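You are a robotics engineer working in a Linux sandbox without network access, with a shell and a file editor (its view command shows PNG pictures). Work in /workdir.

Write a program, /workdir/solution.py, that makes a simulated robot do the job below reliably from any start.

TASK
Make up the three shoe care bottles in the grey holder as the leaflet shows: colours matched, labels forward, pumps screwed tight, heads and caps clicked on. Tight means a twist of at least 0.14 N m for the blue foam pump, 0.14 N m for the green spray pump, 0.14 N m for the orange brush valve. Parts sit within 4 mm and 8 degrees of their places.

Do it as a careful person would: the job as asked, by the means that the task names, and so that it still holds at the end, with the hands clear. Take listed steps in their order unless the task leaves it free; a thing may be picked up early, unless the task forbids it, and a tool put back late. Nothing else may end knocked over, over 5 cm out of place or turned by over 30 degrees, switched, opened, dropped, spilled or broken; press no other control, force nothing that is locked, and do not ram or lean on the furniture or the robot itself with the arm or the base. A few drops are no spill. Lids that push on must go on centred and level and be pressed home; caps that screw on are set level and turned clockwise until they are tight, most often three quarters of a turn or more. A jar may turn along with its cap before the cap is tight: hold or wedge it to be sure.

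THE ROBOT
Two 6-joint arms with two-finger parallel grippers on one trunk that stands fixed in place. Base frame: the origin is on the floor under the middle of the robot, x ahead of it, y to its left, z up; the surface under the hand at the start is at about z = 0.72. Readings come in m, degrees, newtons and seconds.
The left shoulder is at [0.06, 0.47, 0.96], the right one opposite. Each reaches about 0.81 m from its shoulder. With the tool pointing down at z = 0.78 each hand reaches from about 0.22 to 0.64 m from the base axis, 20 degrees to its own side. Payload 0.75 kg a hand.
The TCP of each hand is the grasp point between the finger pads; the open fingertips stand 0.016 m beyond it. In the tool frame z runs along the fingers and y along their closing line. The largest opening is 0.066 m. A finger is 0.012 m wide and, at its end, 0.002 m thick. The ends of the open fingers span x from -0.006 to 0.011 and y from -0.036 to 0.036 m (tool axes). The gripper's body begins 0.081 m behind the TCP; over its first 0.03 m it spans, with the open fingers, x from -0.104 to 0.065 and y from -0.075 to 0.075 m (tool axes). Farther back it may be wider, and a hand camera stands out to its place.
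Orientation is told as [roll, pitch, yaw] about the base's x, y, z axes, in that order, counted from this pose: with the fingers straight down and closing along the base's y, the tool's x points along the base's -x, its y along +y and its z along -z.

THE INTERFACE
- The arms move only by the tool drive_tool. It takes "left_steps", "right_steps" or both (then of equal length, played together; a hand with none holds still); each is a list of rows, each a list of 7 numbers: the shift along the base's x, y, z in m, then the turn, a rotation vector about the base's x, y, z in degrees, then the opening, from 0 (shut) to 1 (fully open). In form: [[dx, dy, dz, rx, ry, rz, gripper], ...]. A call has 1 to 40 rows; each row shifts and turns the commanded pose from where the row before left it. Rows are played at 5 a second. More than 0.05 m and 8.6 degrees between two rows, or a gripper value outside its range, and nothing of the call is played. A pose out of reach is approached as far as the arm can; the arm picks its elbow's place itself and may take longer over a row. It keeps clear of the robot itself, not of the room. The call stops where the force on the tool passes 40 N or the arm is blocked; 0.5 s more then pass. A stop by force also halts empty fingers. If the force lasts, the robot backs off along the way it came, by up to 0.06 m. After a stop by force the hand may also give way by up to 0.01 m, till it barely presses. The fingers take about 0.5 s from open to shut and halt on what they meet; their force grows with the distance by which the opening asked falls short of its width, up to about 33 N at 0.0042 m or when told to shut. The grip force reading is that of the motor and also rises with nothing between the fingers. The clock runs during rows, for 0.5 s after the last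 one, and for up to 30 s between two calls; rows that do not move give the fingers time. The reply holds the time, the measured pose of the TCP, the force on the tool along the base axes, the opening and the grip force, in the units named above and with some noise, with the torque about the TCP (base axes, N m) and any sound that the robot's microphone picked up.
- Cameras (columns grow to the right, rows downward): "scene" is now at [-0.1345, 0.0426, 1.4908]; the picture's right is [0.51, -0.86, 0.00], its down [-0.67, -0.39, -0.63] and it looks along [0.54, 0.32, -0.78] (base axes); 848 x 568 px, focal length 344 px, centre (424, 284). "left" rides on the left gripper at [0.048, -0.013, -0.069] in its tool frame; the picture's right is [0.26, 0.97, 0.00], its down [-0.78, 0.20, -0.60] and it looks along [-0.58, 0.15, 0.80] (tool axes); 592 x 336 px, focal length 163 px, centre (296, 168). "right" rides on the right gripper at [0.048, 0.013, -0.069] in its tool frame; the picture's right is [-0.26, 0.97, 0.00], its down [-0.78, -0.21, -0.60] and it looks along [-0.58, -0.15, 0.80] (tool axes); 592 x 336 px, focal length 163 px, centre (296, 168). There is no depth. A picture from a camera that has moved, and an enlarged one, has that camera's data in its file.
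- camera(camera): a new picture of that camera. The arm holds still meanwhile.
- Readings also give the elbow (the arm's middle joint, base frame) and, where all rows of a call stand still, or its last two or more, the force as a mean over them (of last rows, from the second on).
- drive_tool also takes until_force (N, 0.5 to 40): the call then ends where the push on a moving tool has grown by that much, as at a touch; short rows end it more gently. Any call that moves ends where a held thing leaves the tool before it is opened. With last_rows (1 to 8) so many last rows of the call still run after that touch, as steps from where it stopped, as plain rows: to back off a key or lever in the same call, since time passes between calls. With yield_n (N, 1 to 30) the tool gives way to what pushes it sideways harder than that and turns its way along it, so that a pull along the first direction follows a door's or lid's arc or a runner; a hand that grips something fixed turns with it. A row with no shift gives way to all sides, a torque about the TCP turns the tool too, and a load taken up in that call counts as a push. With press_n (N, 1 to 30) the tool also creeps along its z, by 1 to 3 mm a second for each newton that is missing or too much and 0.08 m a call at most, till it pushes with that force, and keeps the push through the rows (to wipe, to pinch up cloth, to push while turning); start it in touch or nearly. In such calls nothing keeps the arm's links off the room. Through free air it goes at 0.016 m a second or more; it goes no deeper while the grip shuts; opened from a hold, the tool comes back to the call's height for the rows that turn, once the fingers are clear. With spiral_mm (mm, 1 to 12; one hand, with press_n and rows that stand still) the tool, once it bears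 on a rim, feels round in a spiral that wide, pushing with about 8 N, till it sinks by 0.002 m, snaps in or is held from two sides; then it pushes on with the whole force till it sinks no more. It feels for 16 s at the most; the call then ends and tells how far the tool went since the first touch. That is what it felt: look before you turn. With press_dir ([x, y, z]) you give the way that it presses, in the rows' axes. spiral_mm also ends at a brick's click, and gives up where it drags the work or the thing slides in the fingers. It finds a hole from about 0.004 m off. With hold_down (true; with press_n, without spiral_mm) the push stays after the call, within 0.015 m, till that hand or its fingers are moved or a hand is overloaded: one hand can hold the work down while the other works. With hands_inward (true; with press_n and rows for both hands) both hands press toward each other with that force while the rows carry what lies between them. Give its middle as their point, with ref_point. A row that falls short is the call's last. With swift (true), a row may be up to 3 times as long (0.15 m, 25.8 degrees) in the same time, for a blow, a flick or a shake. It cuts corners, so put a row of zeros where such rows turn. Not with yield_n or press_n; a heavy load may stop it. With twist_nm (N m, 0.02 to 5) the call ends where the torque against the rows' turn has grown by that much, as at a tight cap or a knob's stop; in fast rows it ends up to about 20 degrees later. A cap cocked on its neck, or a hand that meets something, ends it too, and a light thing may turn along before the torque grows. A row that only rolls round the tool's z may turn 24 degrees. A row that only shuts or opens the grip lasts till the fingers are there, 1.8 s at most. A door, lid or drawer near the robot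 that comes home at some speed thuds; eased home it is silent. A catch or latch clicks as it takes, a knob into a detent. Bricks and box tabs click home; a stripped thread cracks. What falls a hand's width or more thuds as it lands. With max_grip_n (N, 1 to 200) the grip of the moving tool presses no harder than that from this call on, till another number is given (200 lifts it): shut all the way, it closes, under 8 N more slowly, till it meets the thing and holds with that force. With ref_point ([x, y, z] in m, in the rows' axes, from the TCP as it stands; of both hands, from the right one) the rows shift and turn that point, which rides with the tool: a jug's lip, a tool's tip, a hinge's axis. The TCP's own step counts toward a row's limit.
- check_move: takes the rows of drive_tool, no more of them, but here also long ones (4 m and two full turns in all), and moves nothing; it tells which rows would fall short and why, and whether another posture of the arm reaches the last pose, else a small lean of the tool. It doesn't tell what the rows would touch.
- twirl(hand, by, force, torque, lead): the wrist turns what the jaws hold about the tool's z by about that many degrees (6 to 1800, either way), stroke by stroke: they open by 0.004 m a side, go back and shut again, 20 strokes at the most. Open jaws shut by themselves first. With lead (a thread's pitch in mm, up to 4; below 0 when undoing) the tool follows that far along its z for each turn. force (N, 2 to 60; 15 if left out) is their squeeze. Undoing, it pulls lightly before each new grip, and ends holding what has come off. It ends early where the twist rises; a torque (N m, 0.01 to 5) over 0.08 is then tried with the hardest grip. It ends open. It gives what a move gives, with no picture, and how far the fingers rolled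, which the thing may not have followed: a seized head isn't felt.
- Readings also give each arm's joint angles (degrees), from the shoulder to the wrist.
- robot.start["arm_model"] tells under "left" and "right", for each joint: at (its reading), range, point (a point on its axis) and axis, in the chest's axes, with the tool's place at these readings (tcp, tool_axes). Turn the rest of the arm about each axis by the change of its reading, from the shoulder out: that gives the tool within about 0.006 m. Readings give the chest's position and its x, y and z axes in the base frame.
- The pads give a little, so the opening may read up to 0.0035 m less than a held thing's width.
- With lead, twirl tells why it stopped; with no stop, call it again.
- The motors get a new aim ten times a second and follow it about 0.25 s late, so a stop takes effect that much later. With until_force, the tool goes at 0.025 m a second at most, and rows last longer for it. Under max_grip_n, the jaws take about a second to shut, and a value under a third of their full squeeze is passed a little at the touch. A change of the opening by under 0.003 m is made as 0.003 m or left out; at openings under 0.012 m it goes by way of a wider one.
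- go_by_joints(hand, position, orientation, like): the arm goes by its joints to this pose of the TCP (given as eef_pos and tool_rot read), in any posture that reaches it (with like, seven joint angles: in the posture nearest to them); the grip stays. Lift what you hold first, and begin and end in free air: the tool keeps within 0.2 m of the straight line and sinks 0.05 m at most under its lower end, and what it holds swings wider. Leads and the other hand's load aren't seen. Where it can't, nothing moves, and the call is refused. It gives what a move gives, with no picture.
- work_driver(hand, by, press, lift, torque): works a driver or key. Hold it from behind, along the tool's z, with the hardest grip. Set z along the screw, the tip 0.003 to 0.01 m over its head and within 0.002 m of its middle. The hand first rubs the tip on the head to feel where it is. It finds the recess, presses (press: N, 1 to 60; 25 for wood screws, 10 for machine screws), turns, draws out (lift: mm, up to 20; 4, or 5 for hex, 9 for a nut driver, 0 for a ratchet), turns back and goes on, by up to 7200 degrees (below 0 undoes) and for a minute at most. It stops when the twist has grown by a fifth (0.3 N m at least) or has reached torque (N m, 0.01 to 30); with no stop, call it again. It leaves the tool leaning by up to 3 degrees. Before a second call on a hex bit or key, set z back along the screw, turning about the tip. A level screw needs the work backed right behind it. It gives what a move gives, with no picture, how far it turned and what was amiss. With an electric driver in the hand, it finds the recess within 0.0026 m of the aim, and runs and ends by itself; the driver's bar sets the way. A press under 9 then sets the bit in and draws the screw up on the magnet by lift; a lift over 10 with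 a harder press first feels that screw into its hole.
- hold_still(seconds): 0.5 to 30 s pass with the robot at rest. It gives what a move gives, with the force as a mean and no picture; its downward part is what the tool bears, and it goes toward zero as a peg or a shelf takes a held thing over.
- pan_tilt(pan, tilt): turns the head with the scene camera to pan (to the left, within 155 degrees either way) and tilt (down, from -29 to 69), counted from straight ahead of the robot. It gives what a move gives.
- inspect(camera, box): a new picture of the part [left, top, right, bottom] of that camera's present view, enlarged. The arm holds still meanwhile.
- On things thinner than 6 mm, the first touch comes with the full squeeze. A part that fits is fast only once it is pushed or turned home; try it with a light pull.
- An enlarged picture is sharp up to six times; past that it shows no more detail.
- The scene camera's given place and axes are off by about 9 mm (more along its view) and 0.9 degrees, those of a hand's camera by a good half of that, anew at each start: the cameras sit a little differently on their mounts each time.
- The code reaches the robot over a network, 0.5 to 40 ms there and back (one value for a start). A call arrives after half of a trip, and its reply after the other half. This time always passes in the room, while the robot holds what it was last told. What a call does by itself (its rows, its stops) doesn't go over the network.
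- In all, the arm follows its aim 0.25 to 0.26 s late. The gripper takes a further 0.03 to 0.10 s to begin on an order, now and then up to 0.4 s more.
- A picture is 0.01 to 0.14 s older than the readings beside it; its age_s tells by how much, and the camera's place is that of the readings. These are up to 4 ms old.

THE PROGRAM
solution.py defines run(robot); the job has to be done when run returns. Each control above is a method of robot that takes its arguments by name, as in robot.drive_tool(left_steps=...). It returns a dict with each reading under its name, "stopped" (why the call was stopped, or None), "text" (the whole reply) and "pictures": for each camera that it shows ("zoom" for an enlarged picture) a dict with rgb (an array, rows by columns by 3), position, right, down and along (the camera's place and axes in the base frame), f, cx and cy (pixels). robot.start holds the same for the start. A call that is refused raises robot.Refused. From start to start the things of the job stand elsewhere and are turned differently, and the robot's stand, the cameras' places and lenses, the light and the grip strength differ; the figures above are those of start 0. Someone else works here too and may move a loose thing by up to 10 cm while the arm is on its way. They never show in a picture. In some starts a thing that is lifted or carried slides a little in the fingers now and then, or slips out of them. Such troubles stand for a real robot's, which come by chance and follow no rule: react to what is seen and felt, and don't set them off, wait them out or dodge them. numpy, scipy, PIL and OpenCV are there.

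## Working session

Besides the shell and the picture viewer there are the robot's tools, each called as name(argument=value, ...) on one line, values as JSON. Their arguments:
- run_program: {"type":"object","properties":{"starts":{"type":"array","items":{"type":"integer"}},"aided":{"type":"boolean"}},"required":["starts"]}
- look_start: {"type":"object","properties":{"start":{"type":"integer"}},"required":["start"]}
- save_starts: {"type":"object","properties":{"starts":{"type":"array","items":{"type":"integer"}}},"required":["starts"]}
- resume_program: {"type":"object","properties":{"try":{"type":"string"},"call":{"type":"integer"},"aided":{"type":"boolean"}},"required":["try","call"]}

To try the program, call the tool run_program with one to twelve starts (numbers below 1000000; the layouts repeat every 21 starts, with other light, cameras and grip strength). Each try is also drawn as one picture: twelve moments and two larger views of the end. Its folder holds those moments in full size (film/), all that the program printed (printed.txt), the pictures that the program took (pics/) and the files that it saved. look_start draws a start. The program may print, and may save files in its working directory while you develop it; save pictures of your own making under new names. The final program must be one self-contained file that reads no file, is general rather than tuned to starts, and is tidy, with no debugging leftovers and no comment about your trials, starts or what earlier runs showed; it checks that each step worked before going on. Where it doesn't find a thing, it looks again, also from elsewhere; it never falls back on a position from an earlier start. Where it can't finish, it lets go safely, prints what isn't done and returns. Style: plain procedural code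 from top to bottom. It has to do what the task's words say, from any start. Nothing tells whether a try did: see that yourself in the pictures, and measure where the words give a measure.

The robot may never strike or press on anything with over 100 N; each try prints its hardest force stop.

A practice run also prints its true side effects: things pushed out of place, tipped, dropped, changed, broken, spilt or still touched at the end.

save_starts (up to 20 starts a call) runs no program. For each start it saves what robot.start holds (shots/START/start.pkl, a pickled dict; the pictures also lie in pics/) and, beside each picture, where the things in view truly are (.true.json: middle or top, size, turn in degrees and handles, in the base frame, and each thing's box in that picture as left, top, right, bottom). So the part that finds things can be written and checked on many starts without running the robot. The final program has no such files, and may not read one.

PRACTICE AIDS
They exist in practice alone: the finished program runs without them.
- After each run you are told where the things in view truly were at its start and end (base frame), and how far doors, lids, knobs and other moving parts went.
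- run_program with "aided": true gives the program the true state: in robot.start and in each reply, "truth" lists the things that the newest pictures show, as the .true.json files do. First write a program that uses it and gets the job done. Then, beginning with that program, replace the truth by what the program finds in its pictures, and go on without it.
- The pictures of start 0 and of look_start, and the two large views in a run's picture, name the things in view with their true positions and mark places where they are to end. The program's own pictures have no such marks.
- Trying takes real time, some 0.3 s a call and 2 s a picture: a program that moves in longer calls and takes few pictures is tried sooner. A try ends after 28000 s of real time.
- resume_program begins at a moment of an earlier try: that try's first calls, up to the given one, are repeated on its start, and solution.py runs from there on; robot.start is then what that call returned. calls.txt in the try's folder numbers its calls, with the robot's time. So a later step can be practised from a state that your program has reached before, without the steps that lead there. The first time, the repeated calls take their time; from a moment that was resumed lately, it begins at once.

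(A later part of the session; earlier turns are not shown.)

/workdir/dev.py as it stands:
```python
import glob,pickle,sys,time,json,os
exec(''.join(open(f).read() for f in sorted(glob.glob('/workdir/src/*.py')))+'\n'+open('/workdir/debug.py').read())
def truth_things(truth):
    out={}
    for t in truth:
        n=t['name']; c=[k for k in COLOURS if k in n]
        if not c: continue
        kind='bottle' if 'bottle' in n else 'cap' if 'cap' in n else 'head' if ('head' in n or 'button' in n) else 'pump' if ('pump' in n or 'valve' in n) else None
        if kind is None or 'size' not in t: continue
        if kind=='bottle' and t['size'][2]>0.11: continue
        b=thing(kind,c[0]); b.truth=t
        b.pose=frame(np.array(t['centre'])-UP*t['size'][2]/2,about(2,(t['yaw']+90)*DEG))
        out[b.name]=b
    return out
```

```bash
cd /workdir && export OMP_NUM_THREADS=1; (timeout 570 python3 mock.py - 2 > v/o2.txt 2>&1 & timeout 570 python3 mock.py - 11 slip nudge > v/o11.txt 2>&1; wait); tail -n 20 v/o2.txt v/o11.txt; grep -hE "MOCK (drop|slide|nudge)|TROUBLE" v/m11/log.txt
```

```text
==> v/o2.txt <==
Setback: the green head does not sit right.
Setback: the green head is not where it was.
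Looking for the green head again.
Setback: not found: green head.
Looking for the green head again.
Setback: not found: green head.
Looking for the green head again.
Setback: not found: green head.
Looking for the green head again.
Setback: not found: green head.
Looking for the green head again.
Setback: there is less room round the green head than it seemed.
Setback: the fingers missed the green head.
Setback: the fingers missed the green head.
Not done: green head, blue cap, green cap, orange cap.
lay 2 cpu 202 robot 1791 hits {'green pump': -2.0} on ['bB', 'gB', 'oB', 'bP', 'gP', 'oP', 'bH', 'gH', 'oH']

==> v/o11.txt <==
Looking for the green bottle again.
Setback: the green bottle slipped out of the fingers.
Looking for the green bottle again.
Setback: the orange bottle is not where it was.
Looking for the orange bottle again.
Setback: the blue pump is not where it was.
Looking for the blue pump again.
Looking for the orange pump again.
Setback: the orange pump did not screw down tight.
Setback: the orange pump did not screw down tight.
Setback: the orange pump did not screw down tight.
Setback: the orange pump did not screw down tight.
Setback: the orange pump did not screw down tight.
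Setback: the orange pump did not screw down tight.
Setback: the orange pump did not screw down tight.
Setback: the orange pump did not screw down tight.
Not done: blue pump, orange pump, blue head, green head, orange head, blue cap, green cap, orange cap.
lay 11 cpu 184 robot 4009 hits {} on ['bB', 'gB', 'oB', 'gP', 'oP']
MOCK nudge green bottle
MOCK nudge green pump
MOCK drop green bottle [0.44 -0 0.72] [0 0 1]
TROUBLE the green bottle slipped out of the fingers
MOCK nudge orange bottle
TROUBLE the orange bottle is not where it was
MOCK slide orange bottle
MOCK nudge blue cap
MOCK nudge blue pump
TROUBLE the blue pump is not where it was
MOCK slide orange pump
MOCK nudge orange pump
MOCK slide orange pump
MOCK slide orange pump
TROUBLE the orange pump did not screw down tight
TROUBLE the orange pump did not screw down tight
TROUBLE the orange pump did not screw down tight
TROUBLE the orange pump did not screw down tight
TROUBLE the orange pump did not screw down tight
TROUBLE the orange pump did not screw down tight
TROUBLE the orange pump did not screw down tight
TROUBLE the orange pump did not screw down tight
```

```bash
cd /workdir && grep -v "^      err\|^  #" v/m2/log.txt | awk '/PLAN green head.*final/{on=1} on' | head -70 | cut -c1-220; echo ======; grep -v "^      err\|^  #" v/m11/log.txt | grep -B14 -m1 "did not screw" | cut -c1-220
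```

```text
PLAN green head left cost 0.8 final  w 20.6 lean 10 10 t 1037.5000000000864
FIT 116 l[-1 1 0.5 0.1 0 0] s[0 -0.2 -0 0 0 0] Ho:221/285 R:95/282 gB:8/8 oB:23/23 gH:88/88 oH:55/57 bC:16/16 oC:70/70
room 6.7 6.7 opening 41.1
FIT 117 l[0.3 0.2 -0.6 -0.1 -0.1 0]  Ho:82/103 oB:11/11 gH:59/59
room 6.7 6.7 opening 41.1
    settled True 0 0.9
    settled True 1 0.8
at grip [0.6 -0.4 -0.5 0.2 0.1 -0]
FIT 118 l[0.1 -0.1 -0.1 -0 0 0.1]  Ho:97/132 R:8/31 gB:2/2 oB:20/20 oP:1/1 gH:38/38
in hand [0.5 0.1 -1.1 -0 -0.1 -0] 1.0 38.0
watch 1313 [1.71 9 6 0.27] [1.61 52 14 0.28] own -38
FIT 119 l[0.1 -0.5 0.1 -0 -0 0] r[1.9 -0 -0.7 -0.1 -0.1 0.1]  Ho:189/240 R:23/105 bB:18/18 gB:30/31 oB:29/29 gP:33/36 oP:33/37 gH:9/10 oC:15/15 oC[0.8 0.6 0 -0 0 0]
FIT 120 l[0.4 -0.5 0.5 -0 0.1 -0.1] r[-0.1 -0 0.1 -0 -0 -0]  Ho:49/97 bB:10/10 gB:37/38 oB:25/27 bP:6/6 gP:172/172 oP:104/104 gH:79/79 gH[0.5 -0.3 -1 -0.2 0.1 0]
CHECKPOINT 601 hover green head
    settled True 4 0.5
FIT 121 l[0 -0 0.1 0 0 -0] r[0 0.1 0.2 0 0 -0]  Ho:46/93 bB:10/10 gB:41/41 oB:21/24 bP:3/3 gP:130/130 oP:70/70 gH:67/67
line up 0.36 14.4 0.64 True
FIT 122 l[-0 -0 0.1 0 0 0] r[0 0 0.1 0 0 -0]  Ho:45/87 bB:10/10 gB:43/43 oB:19/22 bP:3/3 gP:91/91 oP:70/70 gH:62/62
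lowered 3 1.33 5.5 0.58 True
press 4 3.66 -0.5 True
MOCK hit green pump -2.0 left 0.020600761722547805
MOCK hit green pump -2.0 left 0.020600761722547805
MOCK hit green pump -2.0 left 0.020600761722547805
press 7 7.49 -9.7 True
MOCK hit green pump -2.0 left 0.020600761722547805
MOCK hit green pump -2.0 left 0.020600761722547805
MOCK hit green pump -2.0 left 0.020600761722547805
MOCK hit green pump -2.0 left 0.020600761722547805
FIT 123 l[-0 0 0.1 0 -0 -0] r[-0.2 -0 0.1 0 0 -0] s[0.2 0.2 -0 -0 0 -0] Ho:211/304 bB:38/38 gB:62/63 oB:58/60 bP:27/28 gP:89/91 oP:130/130 bH:39/39 gH:4/122
  refit green head -114 0.03 [0 0 0 0 0 0] -52 0.24 [-4 2.8 -5.6 -0 1.4 0] -18 0.48 [-2.3 -1 -12.7 -1.1 1.6 0]
SEATED green head False 0.03 0.11 -0.0 0.04
TROUBLE the green head does not sit right
FIT 124 s[-0.1 0.1 0.2 -0 0 -0] Ho:576/754 R:130/327 bB:47/47 gB:33/33 oB:39/39 bP:46/48 gP:22/23 oP:61/61 bH:78/78 gH:1/37 oH:47/47 bC:70/70 gC:140/140 oC:70/70 oC[-0.8 -0.4 -0 0 0 0]
  refit green head -35 0.03 [0 0 0 0 0 0] 4 1.00 [-6.8 -1 -8.4 3 4.2 0]
front label blue bottle 45.0 45.0
front label green bottle 37.0 37.0
front label orange bottle 40.0 40.0
CHECKPOINT 627 stock
PLAN orange head left cost 0.8 final  w 20.6 lean 10 10 t 1098.8000000000957
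FIT 125 l[0.1 1.5 -0.7 -0.1 0 -0.1] s[0.1 -0.2 0 -0 -0 0] Ho:104/110 R:41/153 bB:21/23 gB:33/34 oB:17/17 bP:26/27 gP:29/30 oP:17/17 bH:23/23 gH:1/17 oH:69/69 oC:65/65
room 6.6 6.6 opening 41.1
FIT 126 l[0.2 0.1 -0.2 -0 -0.1 0] s[0.1 -0 0.1 0 -0 0] Ho:101/112 R:38/138 bB:19/24 gB:33/36 oB:17/18 bP:23/23 gP:29/29 oP:19/19 oH:65/65 oC:43/44
room 6.6 6.6 opening 41.1
    settled True 0 0.7
    settled True 0 0.9
at grip [-0.7 0.2 -0.7 0 0 0]
FIT 127 l[0.2 0.1 -0 -0 -0 0]  Ho:47/50 bB:4/4 gB:18/20 bP:25/26 gP:31/32 bH:11/11 gH:1/19 oH:19/19 oC:12/12
in hand [-0.7 0 -0.7 -0 0 0] 1.0 19.0
watch 1635 [1.82 11 8 0.24] [1.75 59 17 0.23] own -39
FIT 128 l[0.1 -0.4 -0.6 -0 -0 -0] r[0.1 -0.1 0.4 0 0 0.2]  Ho:172/233 R:37/127 bB:13/13 gB:11/11 oB:29/29 oP:36/39 oH:10/11 oC:9/9
FIT 129 l[-0.6 -0.4 0.7 -0 0.2 -0] r[0.1 0.4 0 -0 0 0]  Ho:35/50 R:8/8 gB:9/9 oB:39/39 gP:7/7 oP:163/163 oH:58/58
CHECKPOINT 642 hover orange head
    settled True 2 0.2
FIT 130 l[-0.1 -0 0.3 0 0 -0] r[-0 0.1 0.1 -0 0 -0]  Ho:38/49 R:3/3 gB:10/10 oB:39/40 gP:3/3 oP:130/130 oH:44/44
line up 0.09 15.1 0.32 True
FIT 131 l[-0.1 -0 0.2 0 0 -0] r[-0 0 0 -0 0 -0]  Ho:35/47 gB:10/10 oB:44/44 gP:3/3 oP:88/88 oH:39/39
lowered 3 0.09 5.4 0.01 True
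press 4 2.67 -0.6 True
press 7 2.67 -0.6 True
FIT 132 l[-0.1 0.1 0 0 -0 0] r[0 0 0.1 0 0 -0] s[-0 0.1 -0 -0 0 -0] Ho:242/323 R:16/37 bB:27/27 gB:37/37 oB:61/62 bP:23/24 gP:38/40 oP:77/77 bH:39/39 gH:11/11 oH:52/52
SEATED orange head True 1.0 0.03 -0.3 0.14
FIT 133 s[-0.1 0.2 0.1 -0 0 -0] Ho:580/757 R:111/314 bB:47/47 gB:33/33 oB:39/39 bP:47/48 gP:37/38 oP:17/17 bH:78/78 gH:10/11 oH:12/12 bC:70/70 gC:140/140 oC:70/70 oC[-1 0.2 -0 0 0 0]
front label blue bottle 45.0 45.0
front label green bottle 37.0 37.0
front label orange bottle 40.0 40.0
CHECKPOINT 666 stock
PLAN green head left cost 2.9 final  w 20.6 lean 36 40 t 1155.7000000001042
watch 1302 [2.01 70 7 0.26] [1.94 63 10 0.25] own 4
FIT 134 r[-0.4 0.4 -0.1 -0.2 -0.2 -0.1]  Ho:110/134 bB:11/15 gB:11/14 oB:25/29 bP:9/9 gP:16/17 oP:28/29 bH:13/13 gH:1/13 oH:9/12 gC:29/29 gC[1.1 0.4 0 0 -0 -0]
FIT 135 l[0.7 -0.3 -0.1 0.1 -0.1 -0.1] r[-0.2 -0.1 0.9 -0 -0 0]  Ho:94/126 R:9/9 bB:32/34 gB:41/41 oB:31/31 bP:51/53 gP:72/76 oP:69/70 bH:81/81 gH:8/52 oH:46/46 gH[1.7 -1 -0.2 -0 -0.2 -0]
======
    settled True 0 0.5
wring [0 0 0 0 0 0]
stroke 28 1248.0 True False 35.2
    settled True 0 0.8
wring [0 0 0 0 0 0]
stroke 28 1276.0 True False 35.2
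    settled True 0 1.0
wring [0 0 0 0 0 0]
stroke 28 1304.0 True False 35.1
    settled True 1 0.4
wring [0 0 0 0 0 0]
stroke 28 1332.0 True False 35.2
FIT 112 r[-0.4 -0.2 0.9 -0.1 -0.1 -0] s[0 0 0 -0 0 -0] Ho:290/361 R:54/149 bB:110/110 gB:52/52 oB:64/64 gP:64/64 oP:147/149 bC:24/24 oC:65/65
screwed True -0.6
TROUBLE the orange pump did not screw down tight
```

```bash
cd /workdir; wc -l src/*.py; ls runs | tail -20
```

```text
   105 src/a_base.py
   109 src/b_shapes.py
   286 src/c_vision.py
   256 src/d_arms.py
   324 src/e_look.py
   534 src/f_plan.py
   170 src/g_move.py
   413 src/h_handle.py
   112 src/i_job.py
  2309 total
015_start9
016_start19
017_start19
018_start19
019_start19
020_start19
021_start19
022_start19
023_start19
024_start0
025_start0
025_start1
025_start2
025_start3
025_start4
025_start5
025_start6
025_start7
025_start8
025_start9
```

```bash
cd /workdir; cat src/h_handle.py
```

```text
# ---------------------------------------------------------------- watching

def watch_places(cell, worker, part, points, tools):
    """Joint angles at which the idle hand's camera sees the points from the side, clear of the working hand at these poses."""
    arm, count, draw = other_arm(cell, worker), 8000, cell.random.uniform
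    bearing, dip, distance = draw(-np.pi, np.pi, count), draw(5 * DEG, 55 * DEG, count), draw(0.2, 0.55, count)
    axes = about(2, bearing) @ about(1, np.pi / 2 + dip)
    askew = about(2, draw(-np.pi, np.pi, count)) @ about(0, draw(-0.45, 0.3, count)) @ about(1, draw(-0.3, 0.3, count))
    cameras = frame(points.mean(0) - axes[..., 2] * distance[:, None], axes @ askew)
    posts = cameras @ inverse(true_mount(arm))
    q = joints_to_reach(arm, posts)
    own = heading(points.mean(0) - (worker.tool @ true_mount(worker))[:3, 3])
    worth = (0.25 + np.abs(np.sin(bearing - own))) * np.cos(dip) / (0.25 + distance) * (1 - 0.06 * np.abs(q - arm.q).max(1))
    usable = np.flatnonzero((posture_room(arm, q) > 6 * DEG) & (posts[:, 2, 3] > 0.84) & (posts[:, 2, 2] < 0.1))
    order = usable[np.argsort(-worth[usable])][:300]
    hand = hand_shape(worker.side, FULL_OPENING, 30)
    keep_off = obstacles(cell) + limb_bodies(worker) + [Record(pose=tool, solids=hand) for tool in [worker.tool, *tools]]
    screens = obstacles(cell, part, parent_of(cell, part)) + [hand_body(worker)] + limb_bodies(worker)
    options = []
    for k in order[hand_clearance(arm, posts[order], FULL_OPENING, keep_off, 0.8) > 0.9 * FAR][::3][:50]:
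        lens = Record(**{**vars(arm.lens), "pose": cameras[k], "screens": [finger_body(posts[k], FULL_OPENING)]})
        options.append((worth[k] * clear_sight(lens, points, screens).mean() ** 2, k))
    log("watch", len(usable), *[np.array([w, int(bearing[k] / DEG), int(dip[k] / DEG), distance[k]]) for w, k in sorted(options)[::-1][:2]], "own", int(own / DEG))  #DBG
    return [q[k] for _, k in sorted(options)[::-1][:6]]


def post_watcher(cell, worker, part, points, tool):
    """Brings the idle hand to where it can watch the points while the other works its way to a pose and back."""
    arm = other_arm(cell, worker)
    for goal in watch_places(cell, worker, part, points, [tool, tool @ frame((0, 0, -BACK_OFF))]):
        if plan_path(cell, arm, goal, FULL_OPENING, persist=False) is not None:
            travel(cell, arm, goal, FULL_OPENING, alone=False)
            refine(cell, [take_view(cell, arm)])
            return


def look_at(cell, part, worker, points=None):
    """Fits a part anew, seen from the working hand and from each other camera that has it in sight.

    Given points, the working hand's view too is enlarged, round them and the part. Returns whether
    the part shows where it is now thought to be.
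    """
    shell = carry(part.pose, hull_points(part)[::3])
    framed = shell if points is None else np.vstack([points, shell])
    framed = framed.mean(0) + 1.25 * (framed - framed.mean(0))
    views = [take_view(cell, worker, None if points is None else framed)]
    for arm in (other_arm(cell, worker), None):
        near = arm is None or np.linalg.norm(arm.tool[:3, 3] - core(part)) < 0.6
        if near and clear_sight(lens_now(cell, arm), shell, obstacles(cell, part)).mean() > 0.25:
            views.append(take_view(cell, arm, framed))
    return refine(cell, views, [part]) and (part.share > 0.45 or part.expected < 20)


def look_closer(cell, part):
    """Brings a hand over a part to look at it."""
    points = carry(part.pose, hull_points(part)[::9])
    arm, goal = viewpoint(cell, points, UP)
    travel(cell, arm, goal, FULL_OPENING)
    if not look_at(cell, part, arm, points):
        part.pose = None


def check_bench(cell):
    """Makes sure that the last views showed the parts on the table where they were."""
    for part in cell.parts:
        if flat_on_table(part) and part.expected > 60 and part.share < 0.15 and part.troubles < 2:
            part.pose, part.troubles = None, part.troubles + 1
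            raise Trouble(f"the {part.name} is not where it was")


# ---------------------------------------------------------------- taking and putting down

def tool_for(arm, pose, like=None):
    """The tool pose that gives the load this pose; a round load is turned to keep the tool like another pose."""
    turns = np.arange(0, 360, 360 if arm.load.kind == "bottle" else 0.25) * DEG
    tools = pose @ frame(axes=about(2, turns)) @ inverse(arm.in_hand)
    return tools[np.einsum("nij,ij->n", tools[:, :3, :3], (arm.tool if like is None else like)[:3, :3]).argmax()]


def way_room(cell, arm, part, tools, opening):
    """How far the hand keeps from everything but the part at these poses; below 0 if it cannot reach them."""
    if posture_room(arm, joints_to_reach(arm, tools)).min() < 0:
        return -1.0
    return hand_clearance(arm, tools, opening, obstacles(cell, part), TABLE_Z - 3 * MM, 0.15).min()


def best_opening(cell, arm, part, tools, width):
    """The opening that shares the room best between a part and what stands round it."""
    openings = np.minimum(width + np.arange(4, 21, 1.5) * MM, FULL_OPENING)
    rooms = np.array([(way_room(cell, arm, part, tools, opening),
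                       1.5 * hand_clearance(arm, tools, opening, [part], 0, 0).min() - 1 * MM) for opening in openings])
    return openings[np.exp(-rooms.clip(-0.02) / (2 * MM)).sum(1).argmin()]


def check_approach(cell, plan, tools_at, opening, room):
    """Looks at the part that the hand is coming for, and makes sure that the plan still holds."""
    part = plan.part
    if not look_at(cell, part, plan.arm):
        part.pose = None
        raise Trouble(f"the {part.name} is not where it was")
    check_bench(cell)
    now = way_room(cell, plan.arm, part, tools_at(np.arange(4) * 0.015), opening)
    log("room", round(room / MM, 1), round(now / MM, 1), "opening", round(opening / MM, 1))  #DBG
    if now < min(room - (1 + part.troubles) * MM, 1.5 * MM):
        raise Trouble(f"there is less room round the {part.name} than it seemed")


def grasp(cell, plan):
    """Closes the fingers on a part as planned."""
    arm, part = plan.arm, plan.part

    def tools_at(back):
        return part.pose @ plan.hold @ frame(np.multiply.outer(back, plan.way))

    part.failed.append(tools_at(0))
    opening = best_opening(cell, arm, part, tools_at(np.arange(4) * 0.015), plan.width)
    room = way_room(cell, arm, part, tools_at(np.arange(4) * 0.015), opening)
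    travel(cell, arm, joints_to_reach(arm, tools_at(BACK_OFF)), opening)
    if not flat_on_table(part):
        post_watcher(cell, arm, part, carry(part.pose, hull_points(part)[::5]), tools_at(0))
    check_approach(cell, plan, tools_at, opening, room)
    way_back = tools_at(BACK_OFF)
    near = (22 * MM - carry(inverse(plan.hold), part.skin)[:, 2].min()).clip(0.015, 0.05)
    try:
        move_straight(cell, arm, tools_at(near))
        check_approach(cell, plan, tools_at, opening, room)
        settle(cell, arm, tools_at(near), PAD, 1.2 * MM, 0.35, 4)
        part.handled = True
        stopped = move_straight(cell, arm, tools_at(0), 0.007, free=False)
        short = np.linalg.norm(carry(arm.tool, PAD) - carry(tools_at(0), PAD))
        if stopped or short > 7 * MM or not settle(cell, arm, tools_at(0), PAD, 1 * MM):
            raise Trouble(f"the fingers met something at the {part.name}")
        log("at grip", tw(twist_between(tools_at(0), arm.tool)))  #DBG
        set_opening(cell, arm, 0, max_grip_n=200)
        if not plan.width - 5 * MM < arm.width < plan.width + 2.5 * MM:
            set_opening(cell, arm, opening)
            raise Trouble(f"the fingers missed the {part.name}")
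    except Trouble:
        move_straight(cell, arm, way_back, free=False)
        raise
    arm.load, arm.in_hand, arm.grip_width = part, gripped(part, inverse(arm.tool) @ part.pose), arm.width


def take(cell, plan):
    """Takes a part as planned and lifts it free; a part that does not come along is let go where it was."""
    arm, part = plan.arm, plan.part
    grasp(cell, plan)
    down, lift = arm.tool, max(lift_for(part, obstacles(cell, part)), 0.04) * UP if plan.lift is None else plan.lift
    stopped = move_straight(cell, arm, shifted(down, lift), free=False)
    seen = look_at(cell, part, arm)
    log("in hand", tw(twist_between(inverse(plan.hold), arm.in_hand)), part.share, part.expected)  #DBG
    compare(cell, "lifted", [part])  #DBG
    if stopped or not (seen or arm.grip_width > THIN):
        move_straight(cell, arm, shifted(down, 2 * MM * UP), 0.007, free=False)
        let_go(cell, arm)
        raise Trouble(f"the {part.name} did not come free")
    part.failed.pop()


def hover(cell, arm, pose, height, like, points):
    """Carries the load to a height above a pose, with the other hand watching it and the points there."""
    part = arm.load
    travel(cell, arm, joints_to_reach(arm, tool_for(arm, shifted(pose, height * UP), like)))
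    post_watcher(cell, arm, part, points, tool_for(arm, pose))
    look_at(cell, part, arm, points)
    compare(cell, "hover", [part])  #DBG


def let_go(cell, arm):
    """Lets the arm's push go, opens the fingers and draws the hand back."""
    part = arm.load
    push_down(cell, arm, arm.q, 0)
    opening = best_opening(cell, arm, part, arm.tool @ frame(np.outer(np.arange(4) * 0.015, -UP)), arm.width + 1.5 * MM)
    arm.load = None
    set_opening(cell, arm, opening)
    move_straight(cell, arm, arm.tool @ frame((0, 0, -BACK_OFF)), free=False)


def push_down(cell, arm, q, force):
    """Aims the joints beyond the angles q by as much as makes the load bear straight down with a force."""
    chain = links(arm, q)
    torques = joint_loads(chain, carry(chain.tool, arm.in_hand[:3, 3]), -force * UP)
    middle, band = dead_band(arm, q)
    aim = middle + torques / STIFFNESS + band * np.clip(torques / 0.3, -1, 1)
    return play(cell, arm, np.array([(arm.aim + aim) / 2, aim, aim, aim]))


def come_to_rest(part):
    """The pose in which a part settles when it is let go on the table."""
    axis = part.pose[:3, 2]
    level = swing(axis, axis * (UP if abs(axis[2]) > 0.7 else (1, 1, 0)))
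    pose = motion(np.r_[0, 0, 0, turn_vector(level)], core(part)) @ part.pose
    return shifted(pose, (TABLE_Z - carry(pose, hull_points(part))[:, 2].min()) * UP)


def put_down(cell, plan):
    """Sets the load down on the table."""
    arm, part = plan.arm, plan.arm.load
    hover(cell, arm, plan.pose, 0.03, plan.tool, carry(plan.pose, hull_points(part)[::5]))
    check_bench(cell)
    move_straight(cell, arm, tool_for(arm, shifted(plan.pose, 10 * MM * UP)))
    look_at(cell, part, arm, carry(plan.pose, hull_points(part)[::5]))
    move_straight(cell, arm, tool_for(arm, shifted(plan.pose, -2.5 * MM * UP)), 0.005, free=False)
    log("put down", tw(twist_between(plan.pose, part.pose))[:3], round(angle_between(plan.pose[:3, 2], part.pose[:3, 2]) / DEG, 1))  #DBG
    let_go(cell, arm)
    part.pose = come_to_rest(part)
    if not look_at(cell, part, arm):
        part.pose = None
    compare(cell, "put", [part])  #DBG


# ---------------------------------------------------------------- fitting parts
# The stages on each kind's way to its seat, in mm above it: the height at which it is lined up, how
# closely, the place on its axis that counts, the height to which it is lowered, and the one that it must pass.
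STAGES = dict(bottle=[(37, 0.7, 0, 26, 29.5), (26, None, 0, -3, 2)], pump=[(84, 2.5, -64, 68, 73), (16, 0.9, 0, 2, 8.5)],
              head=[(15, 0.7, 0, 3, 10.6)], cap=[(36, 1.8, 0, 13, 17), (11.5, 0.8, 0, -1, 6.5)])
SEATED_BELOW = dict(bottle=3.5 * MM, pump=9.5 * MM, head=11 * MM, cap=7 * MM)
MOUTH = dict(bottle=(21, 33, 46), pump=(18, -3, 21), head=(18, -28, 22), cap=(18, -8, 42))
PITCH = 3 * MM
COLLAR = GRIP_PLACES["pump"][0][1] * MM


def mouth_of(cell, part):
    """Points round the place where a part meets its seat."""
    half, low, high = MOUTH[part.kind]
    return carry(seat_of(cell, part), corners((0, 0, (low + high) / 2), (half, half, (high - low) / 2)) * MM)


def off_seat(cell, part, end=0.0):
    """How far a place on a part's axis is beside and above its place on the seat, and how far the part leans."""
    local = inverse(seat_of(cell, part)) @ part.pose
    miss = carry(local, end * UP) - end * UP
    return Record(beside=np.hypot(*miss[:2]), above=miss[2], lean=angle_between(local[:3, 2], UP), turn=heading(local[:3, 0]))


def judge(cell, part):
    """Notes from where a part is whether it rests on its seat, and whether it is fitted there."""
    off = off_seat(cell, part)
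    forward = part.kind != "bottle" or (part.labelled and abs(off.turn) < 6 * DEG)
    part.seated = forward and off.beside < 3 * MM and off.lean < 6 * DEG and abs(off.above) < SEATED_BELOW[part.kind]
    part.fastened = part.seated and (part.fastened or part.kind == "bottle")
    part.fitted = part.fastened and off.above < (2.5 if part.kind == "pump" else 3.5) * MM
    part.proud = max(off.above, 0) * (part.kind == "head")


def line_up(cell, arm, above, within, end):
    """Brings the load to a height above its seat, with a place on its axis plumb over it. Returns whether it could."""
    part = arm.load
    for attempt in range(6):
        goal = tool_for(arm, seat_of(cell, part, above))
        if way_room(cell, arm, part, np.array([goal, tool_for(arm, seat_of(cell, part))]), arm.width) < -1 * MM:
            return False
        miss = twist_between(arm.tool, goal)
        if np.linalg.norm(miss[:3]) > 4 * MM or np.linalg.norm(miss[3:]) > 2 * DEG:
            move_straight(cell, arm, goal, 0.007)
        settle(cell, arm, goal, carry(arm.in_hand, end * UP), 0.7 * within, 0.3)
        seen, off = look_at(cell, part, arm, mouth_of(cell, part)), off_seat(cell, part, end)
        log("line up", round(off.beside / MM, 2), round(off.above / MM, 1), round(off.lean / DEG, 2), seen)  #DBG
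        if seen and off.beside < within * (1 + 0.15 * attempt) and off.lean < (1.8 + 0.2 * attempt) * DEG:
            return True
    return False


def lower_into_seat(cell, arm):
    """Takes the load through its stages. Returns whether it went all the way.

    A head or a cap that has gone down counts as there even unseen, since lifting it would lift the bottle.
    """
    part = arm.load
    for above, within, end, down_to, past in STAGES[part.kind]:
        if within and not line_up(cell, arm, above * MM, within * MM, end * MM):
            return False
        compare(cell, "lined", [part])  #DBG
        move_straight(cell, arm, tool_for(arm, seat_of(cell, part, down_to * MM)), 0.004, free=False)
        seen, off = look_at(cell, part, arm, mouth_of(cell, part)), off_seat(cell, part)
        log("lowered", down_to, round(off.beside / MM, 2), round(off.above / MM, 1), round(off.lean / DEG, 2), seen)  #DBG
        if not (seen or part.kind in KINDS[2:]) or off.above > past * MM or off.lean > 7 * DEG:
            return False
    return True


def press_home(cell, arm):
    """Pushes a head or a cap down, harder and harder till it is heard to snap on, and then once more."""
    part = arm.load

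    def push(force):
        level = seat_of(cell, part, np.clip(off_seat(cell, part).above, 0, SEATED_BELOW[part.kind]))
        push_down(cell, arm, joints_to_reach(arm, tool_for(arm, level)), force)
        log("press", force, round(off_seat(cell, part).beside / MM, 2), round(off_seat(cell, part).above / MM, 1), cell.snapped)  #DBG

    for force in range(4, 19, 2):
        push(force)
        if cell.snapped:
            push(min(force + 3, 10))
            return True
    return False


def plan_stroke(cell, pump):
    """The arm, and its holds on the collar 4 degrees apart, for the best clockwise stroke."""
    bodies, best = obstacles(cell, pump, parent_of(cell, pump)), Record(merit=0)
    headings = -np.arange(0, 720, 4) * DEG
    for arm, lean in itertools.product(cell.arms, np.array([0, 10, -10, 15, -15, 20, -20, 25, -25, 30, -30, 35, 40, 50]) * DEG):
        holds = tool_pose(11 * MM * UP, headings, lean) @ frame(-PAD)
        tools = frame(pump.pose[:3, 3]) @ holds
        q = joints_to_reach(arm, np.stack([tools, tools @ frame((0, 0, -BACK_OFF))]))
        good = (posture_room(arm, q).min(0) > 4 * DEG) & np.r_[True, np.abs(np.diff(q[0], axis=0)).max(1) < 9 * DEG]
        if good.sum() * 4 > best.merit:
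            good[good] = hand_clearance(arm, tools[good], COLLAR + 10 * MM, bodies) > 4 * MM
        run = max(np.split(np.arange(len(good)), np.flatnonzero(~good)), key=len)[1:]
        run = run[max(len(run) - 46, 0) // 2:][:46]
        merit = 4 * len(run) * np.cos(lean) ** 4
        if merit > best.merit:
            best = Record(merit=merit, arm=arm, holds=holds[run])
    if best.merit < 15:
        raise Trouble(f"there is no room to turn the {pump.name}")
    return best


def wring(cell, arm, pump, path):
    """Turns on step by step, and tells whether the collar resists with well over the twist that is asked."""
    twists = []
    for q in path:
        play(cell, arm, np.tile(led_aims(arm, q[None])[0], (3, 1)))
        twists.append((arm.torque + np.cross(arm.tool[:3, 3] - core(pump), arm.force))[2])
        if np.sum(np.array(twists) > 0.24) > 1:
            break
    log("wring", np.array(twists))  #DBG
    return np.sum(np.array(twists) > 0.19) > 1


def screw_tight(cell, pump):
    """Turns a pump that rests on its bottle, stroke by stroke, till it is down and tight."""
    stroke = plan_stroke(cell, pump)
    arm, resisted, turned = stroke.arm, False, 0.0
    log("STROKE", arm.name, len(stroke.holds) * 4, round(stroke.merit))  #DBG
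    start = frame(pump.pose[:3, 3]) @ stroke.holds[0] @ frame((0, 0, -BACK_OFF))
    travel(cell, arm, joints_to_reach(arm, start), COLLAR + 10 * MM)
    look_at(cell, pump, arm)
    rest = np.clip(off_seat(cell, pump).above, 0, 2 * PITCH)
    move_straight(cell, arm, frame(seat_of(cell, pump, rest)[:3, 3]) @ stroke.holds[0], free=False)
    for _ in range(30):
        pump.pose = seat_of(cell, pump, max(rest - PITCH * turned / 360, 0))
        tools = frame(pump.pose[:3, 3]) @ stroke.holds
        settle(cell, arm, tools[0], PAD, 1.1 * MM, 0.5)
        set_opening(cell, arm, 0, max_grip_n=28)
        gripping = abs(arm.width - COLLAR) < 4 * MM
        path = joints_to_reach(arm, shifted(tools, np.outer(np.linspace(0, -1.2 * MM, len(tools)), UP)))
        doubt = gripping and (resisted or turned > 800)
        tight = doubt and wring(cell, arm, pump, path[1:7])
        if gripping and not tight:
            aims = led_aims(arm, path[min(7 if doubt else 1, len(path) - 1):])[0]
            resisted = play(cell, arm, np.vstack([aims, aims[-1], aims[-1]]), twist_nm=0.2) is not None
        reached = np.abs(path - arm.q).sum(1).argmin()
        turned += 4 * reached
        log("stroke", 4 * reached, turned, resisted, tight, round(arm.width / MM, 1))  #DBG
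        set_opening(cell, arm, COLLAR + 10 * MM)
        if tight or not gripping or turned > 1500:
            break
        follow(cell, arm, joints_to_reach(arm, np.vstack([tools[reached::-2], tools[:1]])))
    move_straight(cell, arm, arm.tool @ frame((0, 0, -BACK_OFF)), free=False)
    seen = look_at(cell, pump, arm, mouth_of(cell, pump))
    log("screwed", seen, round(off_seat(cell, pump).above / MM, 1))  #DBG
    compare(cell, "screwed", [pump])  #DBG
    pump.fastened = tight
    if seen:
        judge(cell, pump)
    if not pump.fitted:
        raise Trouble(f"the {pump.name} did not screw down tight")


def leave_on_seat(cell, arm):
    """Lets go of a part that is on its seat, and looks whether it sits."""
    part = arm.load
    above = np.clip(off_seat(cell, part).above, 0, SEATED_BELOW[part.kind])
    let_go(cell, arm)
    part.pose = seat_of(cell, part, above)
    seen = look_at(cell, part, arm, mouth_of(cell, part))
    off = off_seat(cell, part); log("SEATED", part.name, seen, round(part.share, 2), round(off.beside / MM, 2), round(off.above / MM, 1), round(off.lean / DEG, 2))  #DBG
    compare(cell, "placed", [part])  #DBG
    if seen:
        judge(cell, part)
    if not seen or not (part.seated if part.kind == "pump" else part.fitted):
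        raise Trouble(f"the {part.name} does not sit right")


def fit_part(cell, plan):
    """Puts the load on its seat, and presses it on if it snaps."""
    arm, part = plan.arm, plan.part
    part.failed.append(plan.tool)
    hover(cell, arm, seat_of(cell, part), RISE[part.kind], plan.tool, mouth_of(cell, part))
    checkpoint(cell, "hover " + part.name)  #DBG
    cell.snapped = False
    for attempt in itertools.count():
        if lower_into_seat(cell, arm):
            break
        move_straight(cell, arm, shifted(arm.tool, max(RISE[part.kind] - off_seat(cell, part).above, 0.005) * UP), free=False)
        if not look_at(cell, part, arm, mouth_of(cell, part)) or attempt == 3:
            raise Trouble(f"the {part.name} would not go home")
    part.fastened = part.kind in KINDS[2:] and press_home(cell, arm)
    leave_on_seat(cell, arm)


def press_again(cell, part):
    """Presses on a head or a cap that rests on its seat. One that takes the hardest push in silence is on already."""
    plan = plan_press(cell, part)
    grasp(cell, plan)
    cell.snapped = False
    press_home(cell, plan.arm)
    part.fastened = True
    leave_on_seat(cell, plan.arm)
```

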